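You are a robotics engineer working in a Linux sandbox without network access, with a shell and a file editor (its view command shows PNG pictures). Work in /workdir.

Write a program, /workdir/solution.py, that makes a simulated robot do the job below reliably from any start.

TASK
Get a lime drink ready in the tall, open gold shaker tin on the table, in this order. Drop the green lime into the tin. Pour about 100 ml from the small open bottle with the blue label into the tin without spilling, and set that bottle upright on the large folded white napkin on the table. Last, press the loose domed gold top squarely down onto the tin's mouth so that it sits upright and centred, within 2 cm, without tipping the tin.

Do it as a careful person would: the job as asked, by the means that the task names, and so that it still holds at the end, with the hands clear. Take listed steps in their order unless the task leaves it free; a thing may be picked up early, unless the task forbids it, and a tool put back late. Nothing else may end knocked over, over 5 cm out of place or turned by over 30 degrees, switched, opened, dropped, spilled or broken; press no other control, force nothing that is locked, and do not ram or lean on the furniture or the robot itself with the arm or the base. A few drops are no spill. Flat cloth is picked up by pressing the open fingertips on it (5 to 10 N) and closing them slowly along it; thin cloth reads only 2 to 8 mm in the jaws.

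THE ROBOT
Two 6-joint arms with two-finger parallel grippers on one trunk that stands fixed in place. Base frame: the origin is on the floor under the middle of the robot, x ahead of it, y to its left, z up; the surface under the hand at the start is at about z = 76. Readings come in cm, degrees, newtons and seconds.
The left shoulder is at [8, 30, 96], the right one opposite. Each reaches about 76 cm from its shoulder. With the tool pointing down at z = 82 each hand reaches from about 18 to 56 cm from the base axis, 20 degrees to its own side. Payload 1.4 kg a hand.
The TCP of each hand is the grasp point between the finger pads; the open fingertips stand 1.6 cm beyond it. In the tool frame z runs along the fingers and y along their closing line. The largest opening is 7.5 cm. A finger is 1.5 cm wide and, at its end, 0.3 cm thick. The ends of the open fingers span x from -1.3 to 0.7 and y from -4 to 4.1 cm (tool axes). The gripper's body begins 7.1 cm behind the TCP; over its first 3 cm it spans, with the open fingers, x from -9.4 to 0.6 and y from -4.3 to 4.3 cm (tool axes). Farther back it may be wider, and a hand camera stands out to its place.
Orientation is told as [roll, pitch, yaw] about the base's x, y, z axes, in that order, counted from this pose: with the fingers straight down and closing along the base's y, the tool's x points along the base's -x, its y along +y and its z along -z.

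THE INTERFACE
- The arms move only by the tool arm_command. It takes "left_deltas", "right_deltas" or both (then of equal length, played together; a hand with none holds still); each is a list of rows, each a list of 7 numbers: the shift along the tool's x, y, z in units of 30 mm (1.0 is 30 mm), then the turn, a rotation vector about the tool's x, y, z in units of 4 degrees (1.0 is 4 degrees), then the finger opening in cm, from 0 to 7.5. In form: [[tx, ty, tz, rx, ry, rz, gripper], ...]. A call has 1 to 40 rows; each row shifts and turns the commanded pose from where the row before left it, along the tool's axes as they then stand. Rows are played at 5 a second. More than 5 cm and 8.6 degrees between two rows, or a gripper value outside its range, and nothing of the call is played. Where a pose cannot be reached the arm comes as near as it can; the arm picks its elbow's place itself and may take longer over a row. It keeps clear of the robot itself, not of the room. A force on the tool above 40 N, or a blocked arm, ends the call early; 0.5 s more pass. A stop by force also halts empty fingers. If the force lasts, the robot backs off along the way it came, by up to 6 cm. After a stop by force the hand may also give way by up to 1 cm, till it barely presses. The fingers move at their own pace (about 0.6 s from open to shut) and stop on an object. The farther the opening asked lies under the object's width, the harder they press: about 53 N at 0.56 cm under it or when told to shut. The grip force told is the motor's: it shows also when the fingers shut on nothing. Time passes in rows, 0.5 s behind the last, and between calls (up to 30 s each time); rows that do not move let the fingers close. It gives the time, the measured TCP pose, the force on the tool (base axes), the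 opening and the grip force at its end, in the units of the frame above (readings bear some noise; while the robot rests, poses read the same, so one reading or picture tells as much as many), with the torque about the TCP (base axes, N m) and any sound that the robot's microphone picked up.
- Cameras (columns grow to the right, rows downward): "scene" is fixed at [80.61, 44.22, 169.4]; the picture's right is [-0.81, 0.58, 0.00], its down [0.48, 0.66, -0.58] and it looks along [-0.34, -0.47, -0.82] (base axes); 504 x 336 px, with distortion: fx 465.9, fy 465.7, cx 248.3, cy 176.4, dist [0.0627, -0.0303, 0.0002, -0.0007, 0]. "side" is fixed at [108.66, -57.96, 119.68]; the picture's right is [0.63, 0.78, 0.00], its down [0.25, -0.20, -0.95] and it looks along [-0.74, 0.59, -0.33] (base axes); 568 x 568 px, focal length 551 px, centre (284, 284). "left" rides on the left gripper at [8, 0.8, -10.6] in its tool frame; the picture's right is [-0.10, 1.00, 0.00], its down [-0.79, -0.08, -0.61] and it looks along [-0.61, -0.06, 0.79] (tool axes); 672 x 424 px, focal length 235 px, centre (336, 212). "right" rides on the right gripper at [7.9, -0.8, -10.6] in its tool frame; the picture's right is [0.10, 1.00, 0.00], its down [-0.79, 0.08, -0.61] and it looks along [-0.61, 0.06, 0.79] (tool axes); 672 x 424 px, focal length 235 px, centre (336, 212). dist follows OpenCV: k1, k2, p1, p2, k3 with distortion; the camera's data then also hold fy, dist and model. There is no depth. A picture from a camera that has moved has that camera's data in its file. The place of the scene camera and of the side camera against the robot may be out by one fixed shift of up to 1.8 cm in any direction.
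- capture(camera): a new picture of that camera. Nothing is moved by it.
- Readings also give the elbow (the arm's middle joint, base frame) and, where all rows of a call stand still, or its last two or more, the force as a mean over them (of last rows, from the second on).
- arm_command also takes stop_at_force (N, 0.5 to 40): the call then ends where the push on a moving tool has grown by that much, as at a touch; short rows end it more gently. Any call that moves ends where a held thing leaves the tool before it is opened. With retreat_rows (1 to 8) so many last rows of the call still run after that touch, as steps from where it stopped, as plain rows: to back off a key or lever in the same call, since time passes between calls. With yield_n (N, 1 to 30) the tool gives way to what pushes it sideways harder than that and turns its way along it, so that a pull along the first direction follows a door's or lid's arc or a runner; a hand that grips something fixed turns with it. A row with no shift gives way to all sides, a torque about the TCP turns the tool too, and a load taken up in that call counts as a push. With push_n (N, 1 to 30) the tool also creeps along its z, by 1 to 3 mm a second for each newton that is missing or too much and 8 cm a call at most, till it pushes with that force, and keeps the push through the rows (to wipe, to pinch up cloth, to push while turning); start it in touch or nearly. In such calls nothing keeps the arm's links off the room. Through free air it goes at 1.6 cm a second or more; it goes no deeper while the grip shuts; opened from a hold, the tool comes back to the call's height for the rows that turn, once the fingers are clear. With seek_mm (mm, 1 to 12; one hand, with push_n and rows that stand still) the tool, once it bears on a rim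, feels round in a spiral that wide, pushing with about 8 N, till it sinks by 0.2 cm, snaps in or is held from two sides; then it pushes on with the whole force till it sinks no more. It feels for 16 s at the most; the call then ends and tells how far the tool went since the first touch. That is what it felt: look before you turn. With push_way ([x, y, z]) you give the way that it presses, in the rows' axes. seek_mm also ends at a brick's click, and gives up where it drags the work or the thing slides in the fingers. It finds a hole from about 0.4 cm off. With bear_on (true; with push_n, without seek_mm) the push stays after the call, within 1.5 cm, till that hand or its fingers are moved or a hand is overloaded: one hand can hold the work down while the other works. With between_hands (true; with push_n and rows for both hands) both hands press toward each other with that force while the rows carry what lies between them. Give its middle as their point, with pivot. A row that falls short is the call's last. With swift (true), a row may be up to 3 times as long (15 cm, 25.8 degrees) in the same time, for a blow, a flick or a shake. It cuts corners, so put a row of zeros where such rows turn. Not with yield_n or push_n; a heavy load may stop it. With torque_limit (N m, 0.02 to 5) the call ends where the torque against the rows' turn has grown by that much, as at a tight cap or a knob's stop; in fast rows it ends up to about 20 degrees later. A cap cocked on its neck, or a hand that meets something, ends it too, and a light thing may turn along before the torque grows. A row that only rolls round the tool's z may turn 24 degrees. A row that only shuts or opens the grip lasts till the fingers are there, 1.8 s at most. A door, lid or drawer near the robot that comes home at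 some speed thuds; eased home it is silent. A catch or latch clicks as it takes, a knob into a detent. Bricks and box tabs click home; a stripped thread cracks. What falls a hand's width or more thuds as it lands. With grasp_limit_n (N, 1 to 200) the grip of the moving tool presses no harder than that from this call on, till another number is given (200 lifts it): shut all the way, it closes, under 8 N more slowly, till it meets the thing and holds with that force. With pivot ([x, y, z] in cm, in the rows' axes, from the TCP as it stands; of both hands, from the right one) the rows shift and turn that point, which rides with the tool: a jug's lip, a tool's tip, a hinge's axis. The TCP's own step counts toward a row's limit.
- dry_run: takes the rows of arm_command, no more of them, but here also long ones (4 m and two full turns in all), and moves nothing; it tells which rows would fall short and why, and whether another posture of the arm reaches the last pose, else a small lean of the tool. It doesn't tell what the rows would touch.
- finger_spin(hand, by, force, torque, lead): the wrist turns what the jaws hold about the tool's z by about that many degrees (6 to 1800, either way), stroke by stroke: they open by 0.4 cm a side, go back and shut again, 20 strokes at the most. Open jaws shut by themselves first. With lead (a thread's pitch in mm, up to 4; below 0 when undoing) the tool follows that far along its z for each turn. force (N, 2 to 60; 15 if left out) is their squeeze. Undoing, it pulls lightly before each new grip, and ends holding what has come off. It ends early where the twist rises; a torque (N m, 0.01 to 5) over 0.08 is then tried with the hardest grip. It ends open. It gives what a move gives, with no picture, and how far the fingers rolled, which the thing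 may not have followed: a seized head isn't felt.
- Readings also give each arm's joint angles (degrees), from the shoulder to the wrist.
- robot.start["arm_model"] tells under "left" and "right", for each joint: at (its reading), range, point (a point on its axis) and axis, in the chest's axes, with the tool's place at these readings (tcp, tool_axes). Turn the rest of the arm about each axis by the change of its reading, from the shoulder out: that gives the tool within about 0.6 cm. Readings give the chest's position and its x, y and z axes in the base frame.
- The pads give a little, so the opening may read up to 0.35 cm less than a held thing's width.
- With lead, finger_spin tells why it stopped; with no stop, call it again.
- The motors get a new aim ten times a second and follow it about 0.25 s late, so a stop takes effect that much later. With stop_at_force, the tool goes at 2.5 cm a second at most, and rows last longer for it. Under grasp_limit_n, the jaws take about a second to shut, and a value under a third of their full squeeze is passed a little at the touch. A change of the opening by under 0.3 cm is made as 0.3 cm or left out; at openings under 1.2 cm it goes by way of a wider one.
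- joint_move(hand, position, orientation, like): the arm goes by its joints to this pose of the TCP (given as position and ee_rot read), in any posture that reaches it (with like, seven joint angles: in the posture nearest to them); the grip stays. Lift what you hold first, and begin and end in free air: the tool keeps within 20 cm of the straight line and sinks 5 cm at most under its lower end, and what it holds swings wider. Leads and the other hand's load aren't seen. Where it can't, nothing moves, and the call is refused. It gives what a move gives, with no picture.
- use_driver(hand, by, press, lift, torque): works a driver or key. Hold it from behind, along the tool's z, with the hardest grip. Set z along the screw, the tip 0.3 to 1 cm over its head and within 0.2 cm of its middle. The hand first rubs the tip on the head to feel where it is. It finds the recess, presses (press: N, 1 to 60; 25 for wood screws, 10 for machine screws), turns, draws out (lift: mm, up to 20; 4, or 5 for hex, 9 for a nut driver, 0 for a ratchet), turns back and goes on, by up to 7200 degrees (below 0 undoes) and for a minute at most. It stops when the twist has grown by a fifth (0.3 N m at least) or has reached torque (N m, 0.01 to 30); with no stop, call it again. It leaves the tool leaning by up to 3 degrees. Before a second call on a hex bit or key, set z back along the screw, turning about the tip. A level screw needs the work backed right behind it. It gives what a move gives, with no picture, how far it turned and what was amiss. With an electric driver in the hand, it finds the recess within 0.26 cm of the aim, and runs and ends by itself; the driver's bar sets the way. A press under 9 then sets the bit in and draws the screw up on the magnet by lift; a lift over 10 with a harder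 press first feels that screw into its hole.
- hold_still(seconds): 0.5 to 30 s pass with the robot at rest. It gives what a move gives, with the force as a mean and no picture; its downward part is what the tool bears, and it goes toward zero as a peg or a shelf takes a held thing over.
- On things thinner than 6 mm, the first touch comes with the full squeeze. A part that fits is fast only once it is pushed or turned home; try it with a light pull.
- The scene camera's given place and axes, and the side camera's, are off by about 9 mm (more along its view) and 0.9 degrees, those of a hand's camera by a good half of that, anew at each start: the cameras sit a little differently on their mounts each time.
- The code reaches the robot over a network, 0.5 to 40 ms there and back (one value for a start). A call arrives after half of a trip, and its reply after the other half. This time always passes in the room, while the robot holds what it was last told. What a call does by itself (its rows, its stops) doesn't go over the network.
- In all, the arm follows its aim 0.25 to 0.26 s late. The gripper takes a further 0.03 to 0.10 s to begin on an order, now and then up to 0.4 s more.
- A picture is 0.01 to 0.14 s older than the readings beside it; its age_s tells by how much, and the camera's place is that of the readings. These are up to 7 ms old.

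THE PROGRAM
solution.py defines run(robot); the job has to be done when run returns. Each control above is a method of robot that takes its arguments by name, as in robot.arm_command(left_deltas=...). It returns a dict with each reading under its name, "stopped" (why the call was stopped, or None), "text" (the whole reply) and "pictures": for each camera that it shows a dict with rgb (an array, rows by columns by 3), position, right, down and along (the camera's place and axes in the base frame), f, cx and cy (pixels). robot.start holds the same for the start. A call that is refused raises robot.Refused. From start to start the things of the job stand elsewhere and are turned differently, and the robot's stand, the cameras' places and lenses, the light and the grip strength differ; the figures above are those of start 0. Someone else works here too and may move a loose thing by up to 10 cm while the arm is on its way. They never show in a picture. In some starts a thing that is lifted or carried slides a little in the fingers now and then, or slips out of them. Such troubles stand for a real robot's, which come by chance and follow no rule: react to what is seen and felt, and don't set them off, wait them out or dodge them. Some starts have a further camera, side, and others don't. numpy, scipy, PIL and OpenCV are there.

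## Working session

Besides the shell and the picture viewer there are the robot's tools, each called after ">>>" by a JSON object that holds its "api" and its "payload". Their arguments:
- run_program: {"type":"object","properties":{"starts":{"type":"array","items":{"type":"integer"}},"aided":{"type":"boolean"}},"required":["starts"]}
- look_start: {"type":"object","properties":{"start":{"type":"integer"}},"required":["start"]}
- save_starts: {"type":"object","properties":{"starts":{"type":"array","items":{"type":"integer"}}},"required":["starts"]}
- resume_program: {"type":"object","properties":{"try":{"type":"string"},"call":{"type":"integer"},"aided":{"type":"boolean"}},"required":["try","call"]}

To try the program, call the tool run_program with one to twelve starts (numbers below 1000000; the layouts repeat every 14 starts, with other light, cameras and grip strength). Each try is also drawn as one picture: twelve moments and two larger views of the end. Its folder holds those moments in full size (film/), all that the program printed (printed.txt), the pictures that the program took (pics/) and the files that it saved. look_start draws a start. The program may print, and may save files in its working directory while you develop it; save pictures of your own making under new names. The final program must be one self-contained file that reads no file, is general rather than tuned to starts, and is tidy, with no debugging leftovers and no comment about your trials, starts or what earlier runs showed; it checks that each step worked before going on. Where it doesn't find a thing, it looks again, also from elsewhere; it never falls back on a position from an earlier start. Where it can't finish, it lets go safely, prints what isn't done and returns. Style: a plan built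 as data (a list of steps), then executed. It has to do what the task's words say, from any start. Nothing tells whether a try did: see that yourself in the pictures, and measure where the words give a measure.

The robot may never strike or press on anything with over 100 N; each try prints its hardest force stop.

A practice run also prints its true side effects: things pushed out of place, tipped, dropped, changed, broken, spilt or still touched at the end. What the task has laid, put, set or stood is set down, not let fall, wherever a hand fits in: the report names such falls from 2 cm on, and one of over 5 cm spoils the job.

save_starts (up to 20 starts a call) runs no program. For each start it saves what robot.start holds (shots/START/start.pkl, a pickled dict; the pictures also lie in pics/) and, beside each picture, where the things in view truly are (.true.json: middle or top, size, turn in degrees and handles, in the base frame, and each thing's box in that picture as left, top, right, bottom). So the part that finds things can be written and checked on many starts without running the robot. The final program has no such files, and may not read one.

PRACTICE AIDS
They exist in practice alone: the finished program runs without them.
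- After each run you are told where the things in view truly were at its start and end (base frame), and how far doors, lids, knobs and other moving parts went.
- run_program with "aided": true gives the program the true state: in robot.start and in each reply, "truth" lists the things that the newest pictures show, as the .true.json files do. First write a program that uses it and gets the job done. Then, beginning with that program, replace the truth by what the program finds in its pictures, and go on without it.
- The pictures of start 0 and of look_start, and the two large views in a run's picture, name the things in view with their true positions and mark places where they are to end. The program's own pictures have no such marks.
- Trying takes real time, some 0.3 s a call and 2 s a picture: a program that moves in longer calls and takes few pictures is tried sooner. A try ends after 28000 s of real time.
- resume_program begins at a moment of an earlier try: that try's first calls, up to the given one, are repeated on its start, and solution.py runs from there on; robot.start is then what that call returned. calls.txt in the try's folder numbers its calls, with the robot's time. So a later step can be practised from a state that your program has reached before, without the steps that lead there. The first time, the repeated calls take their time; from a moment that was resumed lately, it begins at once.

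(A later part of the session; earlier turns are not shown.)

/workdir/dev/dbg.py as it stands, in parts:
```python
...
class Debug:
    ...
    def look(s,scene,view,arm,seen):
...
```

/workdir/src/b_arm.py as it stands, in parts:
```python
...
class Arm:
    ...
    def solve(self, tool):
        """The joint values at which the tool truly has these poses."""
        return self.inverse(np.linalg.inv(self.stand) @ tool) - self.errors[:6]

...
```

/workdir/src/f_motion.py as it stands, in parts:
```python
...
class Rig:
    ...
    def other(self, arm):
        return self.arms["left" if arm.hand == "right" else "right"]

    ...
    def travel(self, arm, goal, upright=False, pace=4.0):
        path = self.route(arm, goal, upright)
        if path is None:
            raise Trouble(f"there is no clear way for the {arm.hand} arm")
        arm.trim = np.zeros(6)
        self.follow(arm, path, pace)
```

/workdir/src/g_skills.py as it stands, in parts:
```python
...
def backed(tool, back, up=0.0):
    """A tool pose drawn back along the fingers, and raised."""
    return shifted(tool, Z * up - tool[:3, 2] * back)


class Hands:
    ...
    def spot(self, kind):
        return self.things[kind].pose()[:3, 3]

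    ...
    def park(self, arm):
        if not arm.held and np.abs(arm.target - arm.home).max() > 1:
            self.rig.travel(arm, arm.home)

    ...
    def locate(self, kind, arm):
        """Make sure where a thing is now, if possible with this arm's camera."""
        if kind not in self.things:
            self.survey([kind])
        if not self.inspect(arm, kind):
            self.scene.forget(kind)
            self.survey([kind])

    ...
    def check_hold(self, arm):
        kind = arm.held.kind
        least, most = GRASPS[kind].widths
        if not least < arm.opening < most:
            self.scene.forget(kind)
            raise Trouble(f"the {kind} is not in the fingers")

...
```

```bash
cd /workdir && cat src/e_scene.py src/f_motion.py
```

```text
# ---------------------------------------------------------------------------------------------- keeping track

SHOT_DOUBT = np.array([0.15] * 3 + [0.07] * 3)          # of the camera's pose in any one picture
ON_TABLE = np.array([0.05, 0.05, 0.05, 6.0, 6.0, 0.02])
IN_HAND = np.array([1.0, 5.0, 1.0, 0.8, 0.08, 0.8])


def doubt_of(thing):
    """How little is known of a thing's pose once it may have been moved."""
    doubt = (IN_HAND if thing.holder else ON_TABLE).copy()
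    if SHAPES[thing.kind].twist:
        doubt[2] = 40
    return doubt


class Scene:
    """A Kalman filter over the arms' errors and the things' poses, fed with the hand cameras' pictures."""

    def __init__(self, rig):
        self.rig, self.things = rig, rig.things
        sizes = {**{hand: len(ARM_DOUBT) for hand in rig.arms}, **{kind: 6 for kind in SHAPES}, "shot": 6}
        ends = np.cumsum(list(sizes.values()))
        self.slots = {name: slice(end - size, end) for (name, size), end in zip(sizes.items(), ends)}
        self.spread = np.eye(ends[-1])
        for hand in rig.arms:
            self.renew(hand, ARM_DOUBT)

    def renew(self, name, doubt):
        slot = self.slots[name]
        self.spread[slot] = self.spread[:, slot] = 0
        self.spread[slot, slot] = np.diag(doubt ** 2)

    def loosen(self, name, doubt):
        self.spread[self.slots[name], self.slots[name]] += np.diag(np.asarray(doubt) ** 2)

    def forget(self, kind):
        thing = self.things.pop(kind, None)
        if thing and thing.holder:
            thing.holder.held, thing.holder.load = None, np.zeros(3)

    def put(self, kind, place, holder=None, doubt=None):
        """Take a thing to be about here from now on."""
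        self.forget(kind)
        thing = self.things[kind] = Thing(kind, place, holder)
        if holder:
            holder.held = thing
        self.renew(kind, doubt_of(thing) if doubt is None else np.asarray(doubt))

    def slopes(self, arm, thing):
        """How a thing would move before an arm's camera with each of the filter's unknowns."""
        frame = thing.pose()
        slopes = np.zeros((len(self.spread), 6))
        slopes[self.slots[thing.kind]] = nudging(thing.holder.tool() if thing.holder else pose(place=frame[:3, 3]), frame)
        slopes[self.slots[arm.hand]] = -arm.slopes(frame)
        if thing.holder:
            slopes[self.slots[thing.holder.hand]][:12] += thing.holder.slopes(frame)[:12]
        if thing.holder is not arm:
            slopes[self.slots["shot"]] = -nudging(arm.tool() @ arm.mount, frame)
        return slopes

    def apply(self, change):
        for hand, arm in self.rig.arms.items():
            arm.set_errors(arm.errors + change[self.slots[hand]])
        for kind, thing in self.things.items():
            thing.place = nudge(change[self.slots[kind]], thing.place[:3, 3] * (not thing.holder)) @ thing.place

    def weigh(self, arm, sightings, spread, done):
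        """The best further change, the spread after it, and how badly the sightings then fit."""
        curvature = np.linalg.inv(spread)
        slope, cost = curvature @ done, done @ curvature @ done
        camera = arm.tool() @ arm.mount
        for sighting in sightings:
            thing = self.things[sighting.kind]
            shot = nudge(done[self.slots["shot"]] * (thing.holder is not arm))
            miss = change_between(camera @ shot @ sighting.seen, thing.pose())
            slopes = self.slopes(arm, thing)
            curvature = curvature + slopes @ sighting.curvature @ slopes.T
            slope = slope + slopes @ (sighting.curvature @ miss + sighting.slope)
            cost += miss @ (sighting.curvature @ miss + 2 * sighting.slope)
        change = -np.linalg.solve(curvature, slope)
        return change, np.linalg.inv(curvature), cost + slope @ change

    def absorb(self, arm, sightings):
        """Update the filter; a thing that fits badly counts as moved, and after that as mistaken."""
        def loosened(kind):
            extra = np.zeros(len(done))
            extra[self.slots[kind]] = doubt_of(self.things[kind]) ** 2
            return spread + np.diag(extra)

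        spread, done = self.spread, np.zeros(len(self.spread))
        while sightings:
            cost = self.weigh(arm, sightings, spread, done)[2]
            options = [(12, sightings, loosened(sighting.kind), sighting.kind) for sighting in sightings]
            options += [(30, [s for s in sightings if s is not sighting], spread, sighting.kind) for sighting in sightings]
            costs = [price + self.weigh(arm, kept, wider, done)[2] for price, kept, wider, _ in options]
            if min(costs) > cost:
                break
            price, sightings, spread, kind = options[int(np.argmin(costs))]
            print("   ", "moved" if price < 20 else "dropped", kind, round(cost, 1), round(min(costs) - price, 1))  #DBG
        for _ in range(3):
            change, self.spread, self.cost = self.weigh(arm, sightings, spread, done)
            self.apply(change)
            done += change
        return sightings

    def sight(self, view, arm, kind, place, support):
        """Fit a thing to a picture, starting from a place on the table or in its holder."""
        known = self.things.get(kind)
        thing = Thing(kind, place, known.holder if known else None)
        slopes = self.slopes(arm, thing)
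        spread = self.spread.copy()
        slot = self.slots[kind]
        spread[slot] = spread[:, slot] = 0
        spread[slot, slot] = np.diag(np.minimum(doubt_of(thing), [9, 9, 30, 2, 2, 2]) ** 2)
        sighting = view.fit(kind, thing.pose(), slopes.T @ spread @ slopes + np.diag([0.5] * 3 + [0.2] * 3) ** 2)
        self.tried.append(sighting)  #DBG
        return sighting if sighting and sighting.support > support and sighting.match > 0.6 else None

    def find(self, view, arm, kind):
        """Look for a thing where it was, and if it is not there, all around."""
        view.hide_behind(self.things.values(), kind)
        known = self.things.get(kind)
        sighting = known and self.sight(view, arm, kind, known.place, 0.4)
        if sighting and sighting.match > 0.7 or known and known.holder:
            return sighting
        area = [(middle - 12, middle + 12) for middle in known.place[:2, 3]] if known else WORK_AREA
        for place in view.search(kind, area):
            other = self.sight(view, arm, kind, place, 0.65)
            if other and (not sighting or other.support > sighting.support + 0.05):
                sighting = other
                if not known:
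                    self.put(kind, place)
        return sighting

    def look(self, arm, kinds):
        """Take a picture with an arm's camera and learn from it; tells which things it showed."""
        view = View(self.rig.robot.capture(camera=arm.hand)["pictures"][arm.hand], arm, self.rig.arms.values())
        self.tried = []  #DBG
        self.loosen(arm.hand, 0.02 * ARM_DOUBT)
        seen = []
        for glass in (False, True):
            self.renew("shot", SHOT_DOUBT)
            sightings = [self.find(view, arm, kind) for kind in kinds if bool(SHAPES[kind].rings) == glass]
            seen += [sighting.kind for sighting in self.absorb(arm, [s for s in sightings if s])]
            view.camera = arm.tool() @ arm.mount
        DEBUG.look(self, view, arm, seen)  #DBG
        return seen
# ---------------------------------------------------------------------------------------------- moving

BENCH_FRONT, BENCH_TOP = 15.0, 90.0         # the beam that the arms stand on
JOINT_FRICTION = np.array([0.0, 0.0, 0.0, 0.0, 0.0, 0.0])


def joint_line(start, end):
    return np.linspace(start, end, int(np.abs(end - start).max() / 3) + 2)


class Rig:
    """Moves the arms along paths of joint values, clear of the things that are known."""

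    def __init__(self, robot):
        self.robot = robot
        self.arms = {hand: Arm(hand, robot.start) for hand in ("left", "right")}
        self.things = {}
        self.note(robot.start)

    def note(self, reading):
        self.reading = reading
        for hand, arm in self.arms.items():
            arm.joints = arm.inverse(read_pose(reading, hand))
            arm.opening = reading[hand + "_grip_width"]

    def other(self, arm):
        return self.arms["left" if arm.hand == "right" else "right"]

    def gap(self, points, ignore=()):
        """How far points are from the bench, the table and the things that stand on it."""
        gaps = [np.maximum(points[..., 0] - BENCH_FRONT, points[..., 2] - BENCH_TOP)]
        if "table" not in ignore:
            gaps.append(points[..., 2] - TABLE_Z)
        for kind, thing in self.things.items():
            if kind not in ignore and not thing.holder:
                offset = points - thing.place[:3, 3]
                for radius, height in SHAPES[kind].drums:
                    beside, above = np.hypot(offset[..., 0], offset[..., 1]) - radius, offset[..., 2] - height
                    gaps.append(np.hypot(beside.clip(0), above.clip(0)) + np.maximum(beside, above).clip(None, 0))
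        return np.min(gaps, 0)

    def clearance(self, arm, joints, ignore=(), opening=None):
        """The least gap between an arm and its surroundings, for each set of joint values."""
        middles, radii = arm_balls(arm, joints, opening, bare="load" in ignore)
        gaps = self.gap(middles, ignore)
        if "arm" not in ignore:
            other_middles, other_radii = arm_balls(self.other(arm), self.other(arm).joints)
            apart = cdist(middles.reshape(-1, 3), other_middles) - other_radii - 1.5
            gaps = np.minimum(gaps, apart.min(-1).reshape(gaps.shape))
        return np.nan_to_num((gaps - radii).min(-1), nan=-99.0)

    def rate(self, arm, tools, ignore=(), opening=None):
        """How easily an arm passes through each of several series of poses; minus infinity if it cannot."""
        joints = arm.solve(np.asarray(tools))
        slack, gap = arm.slack(joints).min(-1), self.clearance(arm, joints, ignore, opening).min(-1)
        ease = np.minimum(gap, 3) + 0.1 * np.minimum(slack, 15) - 0.01 * np.abs(joints[..., 4]).mean(-1)
        return np.where((slack > 2.5) & (gap > 0.6), ease, -np.inf)

    def rows(self, arm, path, pace):
        """Rows that lead an arm along a path, softly at both ends; pace is the longest row in cm."""
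        path = np.vstack([arm.target, path])
        tools = arm.chain(path)[0]
        turns = np.linalg.norm(turn_of(np.swapaxes(tools[:-1, :3, :3], 1, 2) @ tools[1:, :3, :3]), axis=1)
        shifts = np.linalg.norm(np.diff(tools[:, :3, 3], axis=0), axis=1)
        way = np.r_[0, np.cumsum(np.maximum(shifts, turns / 1.8) + 1e-6)]
        time = np.linspace(0, 1, int(1.5 * way[-1] / pace) + 3)[1:]
        share = time ** 2 * (3 - 2 * time)
        targets = np.stack([np.interp(share * way[-1], way, column) for column in path.T], 1)
        lag = arm.inverse(arm.command) - (arm.target + arm.trim - arm.sag(arm.target))
        rows = []
        for command in arm.chain(targets + arm.trim - arm.sag(targets) + np.outer(1 - share, lag))[0]:
            step = np.linalg.inv(arm.command) @ command
            count = int(max(np.linalg.norm(step[:3, 3]) / 4.8, np.linalg.norm(turn_of(step)) / 8.4)) + 1
            part = turn_of(step) / count
            rows += [[*(turned(-k * part) @ step[:3, 3] / count / 3), *(part / 4), arm.grip] for k in range(count)]
            arm.command = command
        arm.target = path[-1]
        return rows

    def send(self, arm, rows, **options):
        for first in range(0, len(rows), 40):
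            deltas = {arm.hand + "_deltas": np.array(rows[first:first + 40]).tolist()}
            self.note(self.robot.arm_command(**deltas, **options))
            if self.reading["stopped"]:
                arm.target, arm.trim = arm.joints, np.zeros(6)
                arm.command = arm.chain(arm.joints - arm.sag(arm.joints))[0]
                raise Trouble(self.reading["stopped"])

    def follow(self, arm, path, pace=4.0):
        """Go along a path of joint values and come to rest."""
        if arm.slack(np.asarray(path)).min() < -1:
            raise Trouble(f"the {arm.hand} arm cannot reach that far")
        self.send(arm, self.rows(arm, path, pace) + [[0] * 6 + [arm.grip]])
        DEBUG.move(self, arm, path)  #DBG

    def glide(self, arm, goal, pace=1.5):
        """Go straight to a pose."""
        self.follow(arm, arm.solve(line(arm.tool(arm.target), goal)), pace)

    def settle(self, arm, within=0.15):
        """Work off what friction and sag have left of the way to the target."""
        for _ in range(4):
            miss = np.linalg.inv(arm.tool()) @ arm.tool(arm.target)
            if np.linalg.norm(miss[:3, 3]) < within and np.linalg.norm(turn_of(miss)) < 5 * within:
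                break
            arm.trim = arm.trim + 0.8 * (arm.target - arm.joints)
            self.follow(arm, [arm.target])

    def set_grip(self, arm, opening, force=200):
        arm.grip = opening
        self.send(arm, [[0] * 6 + [opening]] * 6, grasp_limit_n=force)

    def route(self, arm, goal, upright=False):
        """A clear path to joint values; with upright, one on which the tool only turns about the vertical."""
        def leg(start, end):
            return arm.solve(line(arm.tool(start), arm.tool(end))) if upright else joint_line(start, end)

        def raised(joints, height):
            return arm.solve(shifted(arm.tool(joints), Z * height))

        ends = self.clearance(arm, np.array([arm.target, goal]))
        heights = sorted(itertools.product((0, 4, 8, 14), repeat=2), key=sum)
        for middle in ([], [arm.home])[:1 if upright else 2]:
            for up, down in heights:
                stops = np.array([arm.target, raised(arm.target, up), *middle, raised(goal, down), goal])
                if arm.slack(stops[1:-1]).min() < min(1, arm.slack(stops[[0, -1]]).min() - 0.01):
                    continue
                path = np.vstack([leg(*pair) for pair in zip(stops, stops[1:])])
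                if arm.slack(path).min() < -1:
                    continue
                tips = arm.tool(path)[:, :3, 3]
                wanted = np.minimum.reduce([np.full(len(path), 4.0)] + [
                    gap - 0.3 + 0.15 * np.linalg.norm(tips - tip, axis=1) for gap, tip in zip(ends, tips[[0, -1]])])
                if (self.clearance(arm, path) >= wanted).all():
                    return path
        return None

    def travel(self, arm, goal, upright=False, pace=4.0):
        path = self.route(arm, goal, upright)
        if path is None:
            raise Trouble(f"there is no clear way for the {arm.hand} arm")
        arm.trim = np.zeros(6)
        self.follow(arm, path, pace)
```

```bash
cd /workdir && cat src/g_skills.py src/h_job.py; cat dev/dbg.py tools/build.py tools/v.py dev/off.py
```

```text
# ---------------------------------------------------------------------------------------------- handling

@dataclass(frozen=True)
class Grasp:
    height: float           # of the grasp point over the thing's foot
    dips: tuple             # how far below the horizon the fingers may point, the best first
    widths: tuple           # the least and greatest opening that mean that it is held
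    force: float
    weight: float           # N, roughly
    hand: str               # the hand that is tried first


GRASPS = {
    "lime": Grasp(2.5, (70, 80, 60, 50, 42), (3.8, 6.2), 18, 0.6, "left"),
    "bottle": Grasp(8.4, (20,), (4.7, 5.8), 200, 3.0, "right"),
    "top": Grasp(7.6, (60, 50, 40, 32, 25), (3.9, 4.9), 200, 0.7, "left"),
}
# Where the right camera goes, what it looks at and how it is rolled; the left one mirrors it.
LOOKOUTS = [((30, -38, 110), (58, -8, 78), 30), ((24, -16, 108), (62, -12, 78), -30),
            ((34, -18, 112), (66, -14, 78), 30), ((24, -40, 104), (44, -16, 78), 0),
            ((20, -12, 108), (42, -22, 78), 0), ((38, -42, 104), (58, -14, 78), 0)]
JUST_GRIPPED = (0.7, 1.2, 0.7, 0.3, 0.08, 0.3)
LOAD_DOUBT = np.r_[0.05, 0.1, 0.1, 0.25, 0.1, 0.1, np.zeros(12)]        # per newton that a hand takes up


def headings(arm, spot, most=80, step=10):
    """Headings from which a hand might come at a spot."""
    return heading(spot - arm.foot) + np.arange(-most, most + 1, step)


def carrying(place, spot, azimuth):
    """The tool pose that has a held thing upright on a spot, with the fingers pointing along a heading."""
    inverse = np.linalg.inv(place)
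    forward = inverse[:3, 2] - inverse[:3, 0] * inverse[2, 2] / min(inverse[2, 0], -0.05) * (inverse[2, 2] < -0.9)
    return pose(turned(Z * (azimuth - heading(forward))), spot) @ inverse


def backed(tool, back, up=0.0):
    """A tool pose drawn back along the fingers, and raised."""
    return shifted(tool, Z * up - tool[:3, 2] * back)


class Hands:
    """Finding, taking and setting down things."""

    def __init__(self, robot):
        self.rig = Rig(robot)
        self.scene = Scene(self.rig)
        self.arms, self.things = list(self.rig.arms.values()), self.rig.things
        self.wanted = list(SHAPES)          # the things that should be in sight
        self.taken_from = {}

    def spot(self, kind):
        return self.things[kind].pose()[:3, 3]

    def look(self, arm):
        return self.scene.look(arm, self.wanted)

    def park(self, arm):
        if not arm.held and np.abs(arm.target - arm.home).max() > 1:
            self.rig.travel(arm, arm.home)

    def unfold(self):
        """Straight up from the start pose, for nothing is known yet of what stands near."""
        for arm in self.arms:
            self.rig.glide(arm, shifted(arm.tool(), Z * 11.5), pace=4)
            self.rig.follow(arm, joint_line(arm.target, arm.home))

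    def survey(self, kinds, least=0):
        """Look over the table from one place after another till these things are found."""
        for number, lookout in enumerate([None] + LOOKOUTS):
            for arm in [arm for arm in self.arms if not arm.held]:
                if number > least and all(kind in self.things for kind in kinds):
                    return
                joints = arm.home
                if lookout:
                    eye, spot = np.array(lookout[:2]) * [1, arm.inward, 1]
                    joints = arm.solve(arm.looking(eye, spot, lookout[2] * arm.inward))
                if self.rig.route(arm, joints) is not None:
                    self.rig.travel(arm, joints)
                    self.look(arm)
                    self.park(arm)
        missing = [kind for kind in kinds if kind not in self.things]
        if missing:
            raise Trouble(f"the {' and the '.join(missing)} cannot be found")

    def viewpoints(self, arm, kind, elevations=(40, 30, 50), distance=27.0, azimuth=None):
        """Joint values from which an arm's camera sees a thing freely, the best first."""
        height = SHAPES[kind].height
        middle = moved(self.things[kind].pose(), Z * height / 2)
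        azimuth = heading(middle - arm.foot) if azimuth is None else azimuth
        tools, costs = [], []
        for course, (rank, elevation), more in itertools.product(headings(arm, middle, 70), enumerate(elevations), (0, 6, 12)):
            eye = middle - aimed(course, elevation)[:, 2] * (distance + more)
            marks = middle + np.outer((-1, 1, 0, 0), np.cross(Z, level(course)) * 3) + np.outer((0, 0, -0.4, 0.5), Z * height)
            blocked = self.rig.gap(np.linspace(eye, marks, 16), (kind, "table")).min(0) < 0
            tools.append([arm.looking(eye, middle)])
            costs.append(1.5 * blocked.sum() + 0.3 * rank + 0.1 * more + 0.03 * abs((course - azimuth + 180) % 360 - 180))
        scores = self.rig.rate(arm, tools) - costs
        joints = arm.solve(np.array(tools)[:, 0])
        scores[self.rig.clearance(arm, joints) < 3] = -np.inf
        return [joints[k] for k in np.argsort(-scores) if np.isfinite(scores[k])]

    def inspect(self, arm, kind, **how):
        """Go and look at a thing; tells whether it was seen."""
        tried = []
        for joints in self.viewpoints(arm, kind, **how):
            if len(tried) < 2 and all(np.abs(joints - other).max() > 25 for other in tried):
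                if self.rig.route(arm, joints) is not None:
                    tried.append(joints)
                    self.rig.travel(arm, joints)
                    if kind in self.look(arm):
                        return True
        return False

    def locate(self, kind, arm):
        """Make sure where a thing is now, if possible with this arm's camera."""
        if kind not in self.things:
            self.survey([kind])
        if not self.inspect(arm, kind):
            self.scene.forget(kind)
            self.survey([kind])

    def grasp_pose(self, kind, azimuth, dip):
        return pose(aimed(azimuth, dip), self.spot(kind) + Z * GRASPS[kind].height)

    def approach(self, kind, grasp, distance):
        """The pose from which the open fingers go the last stretch to a grasp."""
        if kind == "bottle":
            return shifted(grasp, distance * (0.12 * Z - level(heading(grasp[:3, 2]))))
        return backed(grasp, distance)

    def choose_grasp(self, kind, onward):
        """The arm, heading and dip for a grasp; onward rates what the arm could then do with the thing."""
        options = []
        for arm, (rank, dip) in itertools.product(self.arms, enumerate(GRASPS[kind].dips)):
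            azimuths = headings(arm, self.spot(kind), 100, 5)
            grasps = [self.grasp_pose(kind, azimuth, dip) for azimuth in azimuths]
            series = [[self.approach(kind, grasp, 8), self.approach(kind, grasp, 4), grasp, backed(grasp, 0, 5),
                       backed(grasp, 0, 10)] for grasp in grasps]
            scores = self.rig.rate(arm, series, (kind, "table", "arm"), FULL_OPENING) - 0.15 * rank
            scores += onward(arm, np.linalg.inv(grasps[0]) @ self.things[kind].place) + 1.5 * (arm.hand == GRASPS[kind].hand)
            if SHAPES[kind].twist:
                scores -= np.sin(np.radians(azimuths - heading(self.things[kind].place[:3, 0]))) ** 2
            options.append((scores.max(), arm, azimuths[scores.argmax()], dip))
        score, *choice = max(options, key=lambda option: option[0])
        if not np.isfinite(score):
            raise Trouble(f"the {kind} cannot be gripped where it stands")
        return choice

    def reach_for(self, kind, onward):
        """Bring the open fingers round a thing, looking on the way; None if it was not where it had been."""
        arm, azimuth, dip = self.choose_grasp(kind, onward)
        DEBUG.say("grasp", kind, arm.hand, round(azimuth), dip)  #DBG
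        self.park(self.rig.other(arm))
        expected = self.spot(kind).copy()

        def in_place(seen):
            if not seen:
                self.locate(kind, arm)
            return seen and np.linalg.norm(self.spot(kind) - expected) < 1.5

        for side in (-30, 30) if kind == "bottle" else (0,):
            if not in_place(self.inspect(arm, kind, azimuth=azimuth + side)):
                return None
        standoff = arm.solve(self.approach(kind, self.grasp_pose(kind, azimuth, dip), 8))
        self.rig.travel(arm, standoff)
        for distance in (3.5, 0):
            self.scene.loosen(kind, [0, 0, 0, 0.15, 0.15, 0])
            seen = kind in self.look(arm)
            if not seen or np.linalg.norm(self.spot(kind) - expected) > 1.5:
                self.rig.glide(arm, arm.tool(standoff))
                in_place(seen)
                return None
            self.rig.glide(arm, self.approach(kind, self.grasp_pose(kind, azimuth, dip), distance))
        self.rig.settle(arm)
        return arm

    def check_hold(self, arm):
        kind = arm.held.kind
        least, most = GRASPS[kind].widths
        if not least < arm.opening < most:
            self.scene.forget(kind)
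            raise Trouble(f"the {kind} is not in the fingers")

    def hold(self, kind, onward):
        """The arm that holds a thing, which is picked up if need be."""
        if kind in self.things and self.things[kind].holder:
            return self.things[kind].holder
        if kind not in self.things:
            self.survey([kind])
        for _ in range(4):
            arm = self.reach_for(kind, onward)
            if arm:
                break
        else:
            raise Trouble(f"the {kind} does not stay where it is seen")
        grasp, standing = GRASPS[kind], self.things[kind].place
        self.taken_from[kind] = standing[:3, 3]
        DEBUG.look_only(self, arm)  #DBG
        self.rig.set_grip(arm, 0.0, grasp.force)
        place = np.linalg.inv(arm.tool()) @ standing
        DEBUG.say("gripped", kind, arm.opening, "off centre", moved(place, Z * grasp.height))  #DBG
        place = shifted(place, -Y * moved(place, Z * grasp.height)[1])
        self.scene.put(kind, place, arm, np.add(JUST_GRIPPED, [0, 0, SHAPES[kind].twist, 0, 0, 0]))
        self.check_hold(arm)
        arm.load, arm.load_point = -Z * grasp.weight, moved(place, Z * 0.4 * SHAPES[kind].height)
        self.scene.loosen(arm.hand, LOAD_DOUBT * grasp.weight)
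        self.rig.glide(arm, backed(arm.tool(arm.target), 0, 1), pace=0.5)
        self.rig.glide(arm, backed(arm.tool(arm.target), 0, 9))
        self.check_hold(arm)
        self.look(arm)
        return arm

    def best_placing(self, arm, place, spots, ignore, back=7):
        """The ease, spot and heading with which an arm can best put down what it holds so; early spots are better."""
        options = list(itertools.product(range(len(spots)), headings(arm, spots[0], 70, 5)))
        tools = [carrying(place, spots[number], azimuth) for number, azimuth in options]
        series = [[backed(tool, 0, 6), backed(tool, 0, 3), tool, backed(tool, back / 2, 0.5), backed(tool, back, 1)]
                  for tool in tools]
        scores = self.rig.rate(arm, series, ignore + ("table", "load", "arm"), FULL_OPENING)
        scores -= [0.25 * number for number, _ in options]
        number, azimuth = options[scores.argmax()]
        return scores.max(), spots[number], azimuth

    def let_go(self, arm):
        """Hand the weight over to what the thing stands on, open the fingers and draw them back."""
        kind = arm.held.kind
        arm.load = np.zeros(3)
        self.rig.follow(arm, [arm.target] * 2, pace=0.02)
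        arm.target, arm.trim = arm.joints, np.zeros(6)
        self.rig.follow(arm, [arm.target])
        standing = arm.held.pose()
        DEBUG.say("let go", kind, standing[:3, 3], round(lean_of(standing), 1))  #DBG
        self.rig.set_grip(arm, arm.opening + 0.6)
        self.rig.set_grip(arm, FULL_OPENING)
        self.scene.put(kind, pose(place=standing[:3, 3]), doubt=(0.3, 0.3, 0.3, 0.4, 0.4, 0.4))
        self.scene.loosen(arm.hand, LOAD_DOUBT * GRASPS[kind].weight)
        self.rig.glide(arm, self.approach(kind, arm.tool(arm.target), 7))

    def set_down(self, arm, spot, azimuth):
        """Stand what an arm holds upright on a spot."""
        def above(height):
            return carrying(arm.held.place, spot + Z * height, azimuth)

        self.rig.travel(arm, arm.solve(above(6)), upright=True, pace=2.5)
        self.check_hold(arm)
        self.look(arm)
        self.rig.glide(arm, above(2))
        self.rig.settle(arm, 0.25)
        self.look(arm)
        self.rig.glide(arm, above(0.2), pace=0.4)
        self.let_go(arm)
# ---------------------------------------------------------------------------------------------- the job

NAPKIN_THICKNESS = 0.5
RIM = SHAPES["tin"].height
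PLUG = 0.9                  # how far the top goes into the tin
MOUTH = np.array([0, 0, SHAPES["bottle"].height])


class Bartender(Hands):
    """The steps of the job."""

    def get_ready(self):
        self.unfold()
        self.survey(list(SHAPES), least=2)

    def dropping(self, arm, place):
        """The ease and the tool pose with which an arm best holds the lime over the tin's mouth."""
        middle = moved(place, Z * SHAPES["lime"].height / 2)
        over = self.spot("tin") + Z * (RIM + 2.2)
        turns = [aimed(azimuth, dip) for dip in (65, 55, 45, 35, 25) for azimuth in headings(arm, over, 60)]
        tools = [pose(turn, over - turn @ middle) for turn in turns]
        series = [[backed(tool, 0, 6), backed(tool, 0, 0.8)] for tool in tools]
        scores = self.rig.rate(arm, series, ("load", "arm", "lime"), 6.0) - 0.5 * np.array(turns)[:, 2, 2]
        return scores.max(), tools[scores.argmax()]

    def drop_lime(self):
        arm = self.hold("lime", lambda arm, place: self.dropping(arm, place)[0])
        self.locate("tin", self.rig.other(arm))
        self.park(self.rig.other(arm))
        for _ in range(3):
            ease, tool = self.dropping(arm, arm.held.place)
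            if not np.isfinite(ease):
                raise Trouble("the tin's mouth is out of reach")
            expected = self.spot("tin").copy()
            self.rig.travel(arm, arm.solve(backed(tool, 0, 6)))
            self.check_hold(arm)
            if "tin" in self.look(arm) and np.linalg.norm(self.spot("tin") - expected) < 1.5:
                break
        else:
            raise Trouble("the tin does not stay where it is seen")
        middle = moved(tool @ arm.held.place, Z * SHAPES["lime"].height / 2)
        self.rig.glide(arm, shifted(tool, (self.spot("tin") - middle) * [1, 1, 0]))
        self.rig.settle(arm, 0.25)
        self.check_hold(arm)
        DEBUG.look_only(self, arm)  #DBG
        self.rig.set_grip(arm, min(arm.opening + 1.8, FULL_OPENING))
        DEBUG.say(self.rig.reading["text"][-200:])  #DBG
        self.scene.forget("lime")
        self.rig.glide(arm, backed(arm.tool(arm.target), 0, 6))
        self.rig.set_grip(arm, FULL_OPENING)
        self.park(arm)
        if any("lime" in self.look(arm) for arm in self.arms):
            raise Trouble("the lime lies beside the tin")
        self.wanted.remove("lime")

    def napkin_spots(self, arm):
        middle = self.spot("napkin") + Z * NAPKIN_THICKNESS
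        return [middle - level(heading(middle - arm.foot)) * short for short in (1.2, 2.4, 3.6, 4.6)]

    def hold_bottle(self):
        return self.hold("bottle", lambda arm, place: self.best_placing(arm, place, self.napkin_spots(arm), ("bottle",))[0])

    def tilted(self, place, stance, tilt):
        """The tool pose that has the bottle's lip over the tin at a tilt; the less the tilt, the farther off."""
        azimuth, course, height = stance
        ahead, away = level(course), np.clip((62 - tilt) / 62, 0, 1)
        lip = self.spot("tin") + Z * (RIM + height + 7 * away) - ahead * (1.0 + 9 * away ** 2)
        upright = carrying(place, -MOUTH - 1.1 * ahead, azimuth)
        return pose(turned(np.cross(Z, ahead) * tilt), lip) @ upright

    def choose_stance(self, arm, place):
        """The hand's heading, the heading of the tilt, and the lip's height over the tin."""
        stances = [(azimuth, azimuth + side * across, height) for azimuth in headings(arm, self.spot("tin"), 60)
                   for side in (1, -1) for across in (90, 78, 66) for height in (4, 5, 6, 7, 8)]
        series = [[self.tilted(place, stance, tilt) for tilt in (0, 20, 40, 60, 75, 90, 104)] for stance in stances]
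        scores = self.rig.rate(arm, series, ("arm", "load")) - 0.6 * np.array(stances)[:, 2]
        scores += [0.5 * np.sign(course - azimuth) * arm.inward for azimuth, course, _ in stances]
        if not np.isfinite(scores.max()):
            raise Trouble("there is no room to pour")
        return stances[scores.argmax()]

    def weigh(self, arm):
        """The weight that an arm bears, from how far its joints sag between moves to and fro."""
        middle, readings = arm.target, []
        for side in (1, -1) * 4:
            self.rig.follow(arm, [middle + side * np.array([0, 1.5, -2.0, 1.5, 0, 0])], pace=0.4)
            per_newton = arm.sag(arm.joints) / np.linalg.norm(arm.load)
            readings.append(np.r_[((arm.joints - arm.inverse(arm.command)) / per_newton)[1:4], self.rig.reading[arm.hand + "_ft_force"], self.rig.reading[arm.hand + "_wrist_torque"]])
        self.rig.follow(arm, [middle])
        readings = np.array(readings)
        DEBUG.say("weigh", readings[1::2].mean(0), readings[2::2].mean(0), (readings[1::2].mean(0) + readings[2::2].mean(0)) / 2)
        DEBUG.data.append(("weigh", readings))
        return (readings[1::2, 2].mean() + readings[2::2, 2].mean()) / 2

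    def pour(self, amount):
        arm = self.hold_bottle()
        watcher = self.rig.other(arm)
        self.locate("tin", watcher)
        self.park(watcher)
        stance = self.choose_stance(arm, arm.held.place)
        DEBUG.say("stance", np.array(stance), heading(self.spot("tin") - arm.foot))
        self.rig.travel(arm, arm.solve(self.tilted(arm.held.place, stance, 0)), upright=True, pace=2.5)
        self.look(arm)
        self.inspect(watcher, "bottle", elevations=(15, 25), distance=26)
        for most in (0, 78, 82, 85, 88, 91, 95):
            if most:
                self.rig.follow(arm, arm.solve(np.array([self.tilted(arm.held.place, stance, t) for t in range(0, 63, 2)])), pace=3)
                self.rig.settle(arm, 0.25)
                self.look(arm); self.look(watcher)
                self.rig.follow(arm, arm.solve(np.array([self.tilted(arm.held.place, stance, t) for t in range(62, most + 1)])), pace=0.7)
                t0 = self.rig.reading["time_s"]
                self.rig.note(self.rig.robot.hold_still(seconds=6))
                DEBUG.say("tilt", most, lean_of(arm.held.pose()), DEBUG.truth(self, "bottle"))
                self.look(arm); self.look(watcher)
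                DEBUG.say("tilt", most, lean_of(arm.held.pose()), self.rig.reading["time_s"] - t0)
                self.rig.follow(arm, arm.solve(np.array([self.tilted(arm.held.place, stance, t) for t in range(most, -1, -1)])), pace=3)
            arm.load = -Z * self.weigh(arm)
            self.rig.settle(arm, 0.25)
            DEBUG.tag = "level"
            self.look(arm); self.look(watcher)
            DEBUG.tag = ""
        self.park(watcher)

    def set_bottle_down(self):
        arm = self.hold_bottle()
        if "napkin" not in self.look(arm):
            self.locate("napkin", self.rig.other(arm))
        self.park(self.rig.other(arm))
        ease, spot, azimuth = self.best_placing(arm, arm.held.place, self.napkin_spots(arm), ())
        if not np.isfinite(ease):
            raise Trouble("the napkin is out of reach")
        self.set_down(arm, spot, azimuth)
        self.look(arm)
        self.park(arm)

    def seat(self):
        return self.spot("tin") + Z * (RIM - PLUG)

    def put_top_on(self):
        arm = self.hold("top", lambda arm, place: self.best_placing(arm, place, [self.seat()], ("top",))[0])
        watcher = self.rig.other(arm)
        self.locate("tin", watcher)
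        self.park(watcher)
        ease, _, azimuth = self.best_placing(arm, arm.held.place, [self.seat()], ())
        if not np.isfinite(ease):
            raise Trouble("the tin's mouth is out of reach")

        def above(height):
            return carrying(arm.held.place, self.seat() + Z * height, azimuth)

        self.rig.travel(arm, arm.solve(above(6)), upright=True)
        self.look(arm)
        self.inspect(watcher, "top", elevations=(10, 20), distance=26)
        for height in (3, 1.8):
            self.rig.glide(arm, above(height))
            self.rig.settle(arm, 0.1)
            self.look(arm)
            self.look(watcher)
            DEBUG.say("top over tin", arm.held.pose()[:3, 3] - self.seat(), lean_of(arm.held.pose()), DEBUG.truth(self, "top"), DEBUG.truth(self, "tin"))
        for height in (1.3, 0.8, 0.3, 0):
            self.rig.glide(arm, above(height), pace=0.3)
            DEBUG.say("top over tin", height, arm.held.pose()[:3, 3] - self.seat(), lean_of(arm.held.pose()), DEBUG.truth(self, "top"), DEBUG.truth(self, "tin"))
        for force in (2, 4, 8, 12, 0):
            arm.load, arm.load_point = Z * force, moved(arm.held.place, Z * 0)
            self.rig.follow(arm, [arm.target])
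            DEBUG.say("top pressed", force, arm.held.pose()[:3, 3] - self.seat(), lean_of(arm.held.pose()), DEBUG.truth(self, "top"), DEBUG.truth(self, "tin"), self.rig.reading["text"][-60:] if "sound" in self.rig.reading["text"] else "")
        self.let_go(arm)
        DEBUG.look_only(self, watcher)
        DEBUG.say(DEBUG.truth(self, "top"), DEBUG.truth(self, "tin"))

    def clear_hands(self):
        for arm in self.arms:
            self.park(arm)


def run(robot):
    job = Bartender(robot)
    DEBUG.begin(job)  #DBG
    try:
        for step in (job.get_ready, job.drop_lime, lambda: job.pour(100), job.set_bottle_down, job.put_top_on, job.clear_hands):
            step()
    finally:
        DEBUG.end()  #DBG
NAME={'tin':'cocktail shaker','top':'shaker top','lime':'lime','napkin':'folded napkin','bottle':'soda water bottle'}
np.set_printoptions(precision=2, suppress=True, linewidth=250)
def true_things(truth):
    o={}
    for k,nm in NAME.items():
        for t in truth or []:
            if t['name']==nm: o[k]=Thing(k,pose(turned(Z*t['yaw']),[*t['centre'][:2],76.]))
    return o
def overlay(view,rgb,things):
    im=np.ascontiguousarray(rgb[:,:,::-1]).astype(np.uint8)
    for t in things:
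        seen=np.linalg.inv(view.camera)@t.pose(); P,n=view.lines(t.kind,seen)
        for u in view.pixels(moved(seen,P)).clip(-999,999): cv2.circle(im,tuple(np.round(u).astype(int).tolist()),0,(0,0,255),-1)
    return im
class Debug:
    def __init__(s): s.data=[]; s.n=0; s.tag=''; s.job=None; s.last=None; s.quiet=False
    def begin(s,job):
        s.job=job; rig=job.rig; robot=rig.robot
        class Spy:
            start=robot.start
            def __getattr__(_,name):
                def call(**kw):
                    r=getattr(robot,name)(**kw)
                    if name=='capture': s.last=r
                    extra=[l for l in r['text'].splitlines() if 'sound' in l or 'heard' in l or 'stopped' in l or 'microph' in l]
                    if extra: s.say('!!',extra)
                    return r
                return call
        rig.robot=Spy()
    def say(s,*a):
        if s.job: print('[%5.1f]'%s.job.rig.reading['time_s'],*a)
    def move(s,rig,arm,path):
        s.data.append(('move',arm.hand,np.array(path)[-6:],arm.joints,arm.inverse(arm.command),arm.load.copy(),arm.sag(arm.joints)))
        if np.abs(arm.joints-arm.target).max()>2.5: s.say('LAG',arm.hand,arm.joints-arm.target)
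    def truth(s,job,kind):
        for t in job.rig.reading.get('truth') or []:
            if t['name']==NAME[kind]: return (t['centre'],t['tilt'],t['foot_top_z'])
    def record(s,scene,arm):
        rig=scene.rig
        s.data.append(('look',dict(n=s.n,hand=arm.hand,tag=s.tag,pic=dict(s.last['pictures'][arm.hand]),truth=s.last.get('truth'),joints={h:a.joints for h,a in rig.arms.items()},opening={h:a.opening for h,a in rig.arms.items()},errors={h:a.errors for h,a in rig.arms.items()},things={k:(t.place,t.holder and t.holder.hand) for k,t in scene.things.items()},spread=scene.spread.copy(),time=rig.reading['time_s'])))
    def look(s,scene,view,arm,seen):
        if not s.job: return
        s.n+=1; s.record(scene,arm); tr={t['name']:t for t in s.last.get('truth') or []}; txt=[]
        for k,t in scene.things.items():
            if k in seen:
                T=t.pose(); c=moved(T,Z*SHAPES[k].height/2)
                txt.append(k[:3]+(str(np.round(c-tr[NAME[k]]['centre'],1)) if NAME[k] in tr else str(np.round(c,1)))+('/%.0f:%s'%(lean_of(T),tr[NAME[k]]['tilt'] if NAME[k] in tr else '') if t.holder else ''))
        s.say('look',s.n,arm.hand[0],' '.join(txt),'|',' '.join('%s %.2f/%.2f'%(x.kind[:3],x.support,x.match) for x in scene.tried if x and (x.kind not in seen or x.match<0.75)))
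        cv2.imwrite('v%03d.jpg'%s.n,overlay(view,s.last['pictures'][arm.hand]['rgb'],scene.things.values()),[1,92])
    def look_only(s,job,arm):
        pic=job.rig.robot.capture(camera=arm.hand)['pictures'][arm.hand]; s.n+=1; s.record(job.scene,arm)
        cv2.imwrite('v%03d.jpg'%s.n,overlay(View(pic,arm,job.arms),pic['rgb'],job.things.values()),[1,92])
    def end(s):
        pickle.dump(dict(start={k:v for k,v in s.job.rig.robot.start.items()},data=s.data),open('log.pkl','wb'))
DEBUG=Debug()
"""build.py [final] extra.py ... : concatenates src/*.py (+ extras) into solution.py"""
import sys,glob,re
args=sys.argv[1:]; final='final' in args; out='solution.py'
for a in args:
    if a.startswith('out='): out=a[4:]
upto=[a[5:] for a in args if a.startswith('upto=')]
files=[f for f in sorted(glob.glob('/workdir/src/*.py')) if not upto or f.split('/')[-1][0]<=upto[0]]+[a for a in args if a.endswith('.py') and not a.startswith('out=')]
text='\n\n\n'.join(open(f).read().strip('\n') for f in files)+'\n'
if final:
    text=re.sub(r'(?ms)^[ ]*#DBG<.*?#DBG>\n','',text)
    text=''.join(l for l in text.splitlines(True) if not l.rstrip().endswith('#DBG'))
    text=re.sub(r'\n{4,}','\n\n\n',text).rstrip('\n')+'\n'
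open('/workdir/'+out,'w').write(text); print(out,len(text.splitlines()),'lines')
import sys,glob,cv2; sys.path.insert(0,'/workdir/tools')
from montage import montage
run=sorted(glob.glob(f'/workdir/runs/*_start{sys.argv[1]}'))[-1] if '_' not in sys.argv[1] else '/workdir/runs/'+sys.argv[1]
ns=[int(x) for x in sys.argv[2].split(',')]; cols=int(sys.argv[3]) if len(sys.argv)>3 else 3; sc=float(sys.argv[4]) if len(sys.argv)>4 else 0.7
cv2.imwrite('/workdir/out/m1.png',montage([cv2.imread(f'{run}/v{n:03d}.jpg') for n in ns],cols,ns,sc))
import sys,glob,pickle; sys.path[:0]=['/workdir/tools','/workdir/dev']
from montage import montage
for f in sorted(glob.glob('/workdir/src/*.py'))+['/workdir/dev/dbg.py']:
    exec(compile(open(f).read(),f,'exec'))
class Fake:
    def __init__(s,start): s.start=start
```

```bash
cd /workdir && cat runs/009_start22/printed.txt | head -60; ls runs/009_start22 runs/009_start22/film; cat runs/009_start22/calls.txt | head -60
```

```text
[  9.3] look 1 l tin[-1.1 -0.5 -0. ] top[-0.9 -0.5  0.1] lim[-1.1 -0.3 -0. ] | tin 0.16/0.16 tin 0.33/0.73 top 0.17/0.38 top 0.25/0.25 nap 0.44/0.98 nap 0.29/0.43 nap 0.10/0.29 bot 0.64/0.64 bot 0.64/0.64 bot 0.23/0.58
    moved lime 18.1 6.1
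[ 14.0] look 2 r tin[-0.5  0.3 -0. ] top[-0.8  0.4  0.1] lim[-0.5  0.4 -0. ] nap[-0.5  0.3 -0.1] bot[-0.1  0.2 -0. ] | nap 0.37/0.37
[ 18.0] look 3 l tin[-0.5  0.2 -0. ] top[-0.7  0.3  0.1] lim[-0.5  0.3  0. ] nap[-0.4  0.2 -0.1] | bot 0.51/0.51 bot 0.50/0.50 bot 0.51/0.51 bot 0.36/0.36
[ 23.4] look 4 r tin[-0.5  0.1 -0. ] top[-0.6  0.2  0.1] lim[-0.5  0.2 -0. ] nap[-0.5  0.  -0.1] bot[-0.4  0.  -0. ] | top 0.43/0.74
[ 28.4] look 5 l tin[-0.5  0.1 -0. ] top[-0.5  0.2  0.1] lim[-0.5  0.2  0. ] | nap 0.36/0.82 nap 0.26/0.74 nap 0.13/0.22 bot 0.58/0.58 bot 0.58/0.58 bot 0.55/0.55 bot 0.55/0.55
[ 33.9] look 6 r tin[-0.5  0.1 -0. ] top[-0.5  0.2  0.1] lim[-0.5  0.2  0. ] nap[-0.5  0.1 -0.1] bot[-0.4  0.  -0. ] | 
[ 36.4] grasp lime left 6 42
[ 39.6] look 7 l tin[-0.  0. -0.] top[-0.   0.1  0.1] lim[-0.   0.2  0. ] bot[-0.1 -0.1  0. ] | nap 0.20/0.71 nap 0.17/0.53 nap 0.23/0.50 nap 0.16/0.40 bot 0.74/0.74
[ 42.0] look 8 l tin[-0.1  0.1 -0. ] top[-0.1  0.1  0.1] lim[-0.1  0.2  0. ] nap[-0.  -0.  -0.1] bot[-0.1 -0.   0. ] | top 0.73/0.73
[ 44.5] look 9 l tin[-0.1  0.1 -0. ] top[-0.1  0.1  0.1] lim[-0.4  0.2  0. ] | tin 0.48/0.69 tin 0.48/0.69 tin 0.23/0.36 top 0.71/0.71 lim 0.69/0.69 lim 0.71/0.71 lim 0.69/0.69 lim 0.71/0.71 nap 0.28/1.00 nap 0.22/0.44 nap 0.16/0.28 bot 0.31/0.98 bot 0.21/0.48 bot 0.27/0.85
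[ 52.2] gripped lime 4.57 off centre [ 0.14  0.15 -0.02]
[ 56.9] look 11 l tin[-0.2  0.2 -0. ] top[-0.2  0.2  0.1] nap[-0.1  0.1 -0.1] lim[-0.   0.2 -0.4]/0:1 | lim 0.57/0.64
    moved lime 22.9 10.0
[ 61.3] look 12 r tin[-0.   0.1 -0. ] nap[ 0.1  0.1 -0.1] lim[-0.1  0.1 -0. ]/8:1 | top 0.22/0.75 bot 0.37/1.30
[ 71.1] look 13 l lim[ 0.1  0.4 -0.2]/28:17 | tin 0.20/0.71 bot 0.08/0.24
[ 72.8] look 14 l lim[ 0.   0.3 -0.2]/30:17 | tin 0.22/0.81 bot 0.11/0.27
[ 74.6] look 15 l lim[ 0.   0.3 -0.2]/31:17 | tin 0.23/0.82 bot 0.12/0.33
Traceback (most recent call last):
  File "solution.py", line 1311, in run
    step()
    ~~~~^^
  File "solution.py", line 1170, in drop_lime
    raise Trouble("the tin does not stay where it is seen")
<run_path>.Trouble: the tin does not stay where it is seen
runs/009_start22:
calls.txt
film
film.png
log.pkl
pics
printed.txt
solution.py
v001.jpg
v002.jpg
v003.jpg
v004.jpg
v005.jpg
v006.jpg
v007.jpg
v008.jpg
v009.jpg
v010.jpg
v011.jpg
v012.jpg
v013.jpg
v014.jpg
v015.jpg

runs/009_start22/film:
00_0s.png
01_6s.png
02_14s.png
03_21s.png
04_26s.png
05_32s.png
06_40s.png
07_47s.png
08_54s.png
09_61s.png
10_71s.png
11_75s.png
1 2.0 s arm_command
2 4.1 s arm_command
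3 6.0 s arm_command
4 8.2 s arm_command
5 9.3 s arm_command
6 9.3 s capture
7 14.0 s arm_command
8 14.0 s capture
9 18.0 s arm_command
10 18.0 s capture
11 21.1 s arm_command
12 23.4 s arm_command
13 23.4 s capture
14 26.3 s arm_command
15 28.4 s arm_command
16 28.4 s capture
17 31.7 s arm_command
18 33.9 s arm_command
19 33.9 s capture
20 36.4 s arm_command
21 39.6 s arm_command
22 39.6 s capture
23 42.0 s arm_command
24 42.0 s capture
25 44.5 s arm_command
26 44.5 s capture
27 47.5 s arm_command
28 48.6 s arm_command
29 48.6 s capture
30 52.2 s arm_command
31 54.0 s arm_command
32 56.9 s arm_command
33 56.9 s capture
34 61.3 s arm_command
35 61.3 s capture
36 65.4 s arm_command
37 71.1 s arm_command
38 71.1 s capture
39 72.8 s arm_command
40 72.8 s capture
41 74.6 s arm_command
42 74.6 s capture
```

View /workdir/start0/pics/000_scene.png

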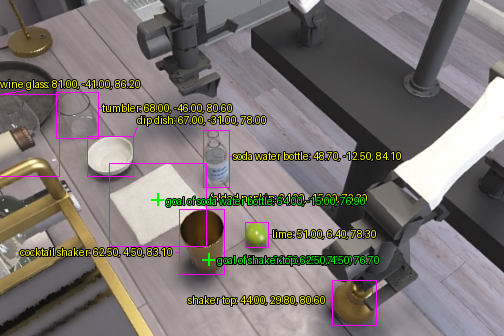

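View /workdir/start0/pics/000_side.png

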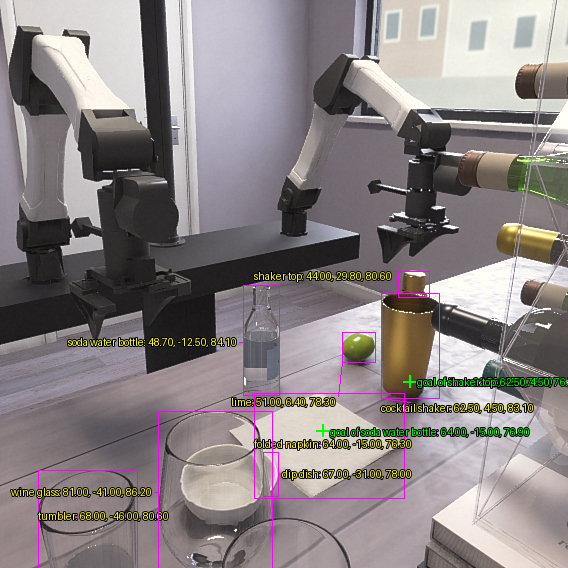

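```bash
cd /workdir && python3 - <<'E'
import re
p='src/g_skills.py'; s=open(p).read()
s=s.replace('''    def grasp_pose(self, kind, azimuth, dip):''','''    def stayed(self, kind, arm):
        """Whether a thing is still in its place now that an arm has come to it; both cameras look."""
        expected, watcher = self.spot(kind).copy(), self.rig.other(arm)
        if kind not in self.look(arm) + self.look(watcher):
            self.locate(kind, watcher)
            self.park(watcher)
        return np.linalg.norm(self.spot(kind) - expected) < 1.5

    def grasp_pose(self, kind, azimuth, dip):''')
open(p,'w').write(s)
p='src/h_job.py'; s=open(p).read()
s=s.replace('''            expected = self.spot("tin").copy()
            self.rig.travel(arm, arm.solve(backed(tool, 0, 6)))
            self.check_hold(arm)
            if "tin" in self.look(arm) and np.linalg.norm(self.spot("tin") - expected) < 1.5:
                break''','''            self.rig.travel(arm, arm.solve(backed(tool, 0, 6)))
            self.check_hold(arm)
            if self.stayed("tin", arm):
                break''')
open(p,'w').write(s)
E
python3 tools/build.py dev/dbg.py
```

```text
solution.py 1377 lines
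```

>>> {"api": "run_program", "payload": {"starts": [22], "aided": true}}

```text
start 22: the program crashed; ended at 231 s after 134 calls; force stops 0; side effects: mixer tipped; mixer is still touched; picture: runs/010_start22/film.png
truly, at the start (base frame, cm): lime middle [42.8, 4.9, 78.3], turned 28.0 degrees; cocktail shaker middle [52.0, 5.0, 83.1], turned -90.0 degrees; soda water bottle middle [42.1, -16.6, 84.1], turned 48.0 degrees; folded napkin middle [70.5, -3.1, 76.3], turned -164.0 degrees; shaker top middle [53.4, 26.3, 80.6], turned -127.0 degrees; dip dish middle [67.0, -31.0, 78.0], turned -90.0 degrees; record brush middle [69.0, 35.0, 77.1], turned -98.0 degrees; tumbler middle [68.0, -46.0, 80.6], turned -90.0 degrees; coaster middle [69.0, 49.0, 76.3], turned -80.0 degrees; wine glass middle [81.0, -41.0, 86.2], turned -90.0 degrees; coaster middle [69.0, 61.0, 76.3], turned -90.0 degrees
truly, at the end (base frame, cm): lime middle [52.0, 5.0, 78.7], turned 0.0 degrees; cocktail shaker middle [52.0, 5.0, 83.1], turned -90.0 degrees; soda water bottle middle [52.5, -7.5, 100.2], turned 27.0 degrees; folded napkin middle [70.5, -3.1, 76.3], turned -164.0 degrees; shaker top middle [53.4, 26.3, 80.6], turned -127.0 degrees; foil capsule middle [81.9, -12.9, 97.9], turned 90.0 degrees; screw cap middle [81.2, 2.4, 97.5], turned 90.0 degrees; foil capsule middle [83.4, -5.3, 105.1], turned 90.0 degrees; screw cap middle [82.1, -5.3, 90.0], turned 90.0 degrees; screw cap middle [81.2, -12.9, 112.7], turned 90.0 degrees; screw cap middle [80.3, 2.4, 112.7], turned 90.0 degrees; screw cap middle [81.2, -5.3, 120.2], turned 90.0 degrees; dip dish middle [67.0, -31.0, 78.0], turned -90.0 degrees
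truly, parts that move: middle table drawer slides from 0 (shut) to 330 (open) mm: 0 at the start, 0 to 0 on the way, 0 at the end
  14.13   4.77 -67.75 -55.04]
[230.0] weigh [-105.03   40.39   47.52   17.75  -14.8    -3.95    1.57    0.69    1.05] [-113.04   54.07   43.83   11.3   -14.07   -2.4     1.22    0.47    0.71] [-109.04   47.23   45.67   14.52  -14.43   -3.18    1.4     0.58    0.88]
[231.0] LAG right [ 24.02 -13.54  11.93  11.99 -65.72 -55.28]
  r = _umath_linalg.det(a, signature=signature)
Traceback (most recent call last):
  File "solution.py", line 1318, in run
    step()
    ~~~~^^
  File "solution.py", line 1317, in <lambda>
    for step in (job.get_ready, job.drop_lime, lambda: job.pour(100), job.set_bottle_down, job.put_top_on, job.clear_hands):
                                                       ~~~~~~~~^^^^^
  File "solution.py", line 1255, in pour
    self.rig.settle(arm, 0.25)
    ~~~~~~~~~~~~~~~^^^^^^^^^^^
  File "solution.py", line 837, in settle
    self.follow(arm, [arm.target])
    ~~~~~~~~~~~^^^^^^^^^^^^^^^^^^^
  File "solution.py", line 823, in follow
    self.send(arm, self.rows(arm, path, pace) + [[0] * 6 + [arm.grip]])
                   ~~~~~~~~~^^^^^^^^^^^^^^^^^
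  File "solution.py", line 803, in rows
    count = int(max(np.linalg.norm(step[:3, 3]) / 4.8, np.linalg.norm(turn_of(step)) / 8.4)) + 1
                                                                      ~~~~~~~^^^^^^
  File "solution.py", line 48, in turn_of
    return Rotation.from_matrix(matrix[..., :3, :3]).as_rotvec(degrees=True)
           ~~~~~~~~~~~~~~~~~~~~^^^^^^^^^^^^^^^^^^^^^
  File "scipy/spatial/transform/_rotation.pyx", line 1159, in scipy.spatial.transform._rotation.Rotation.from_matrix
numpy.linalg.LinAlgError: SVD did not converge
```

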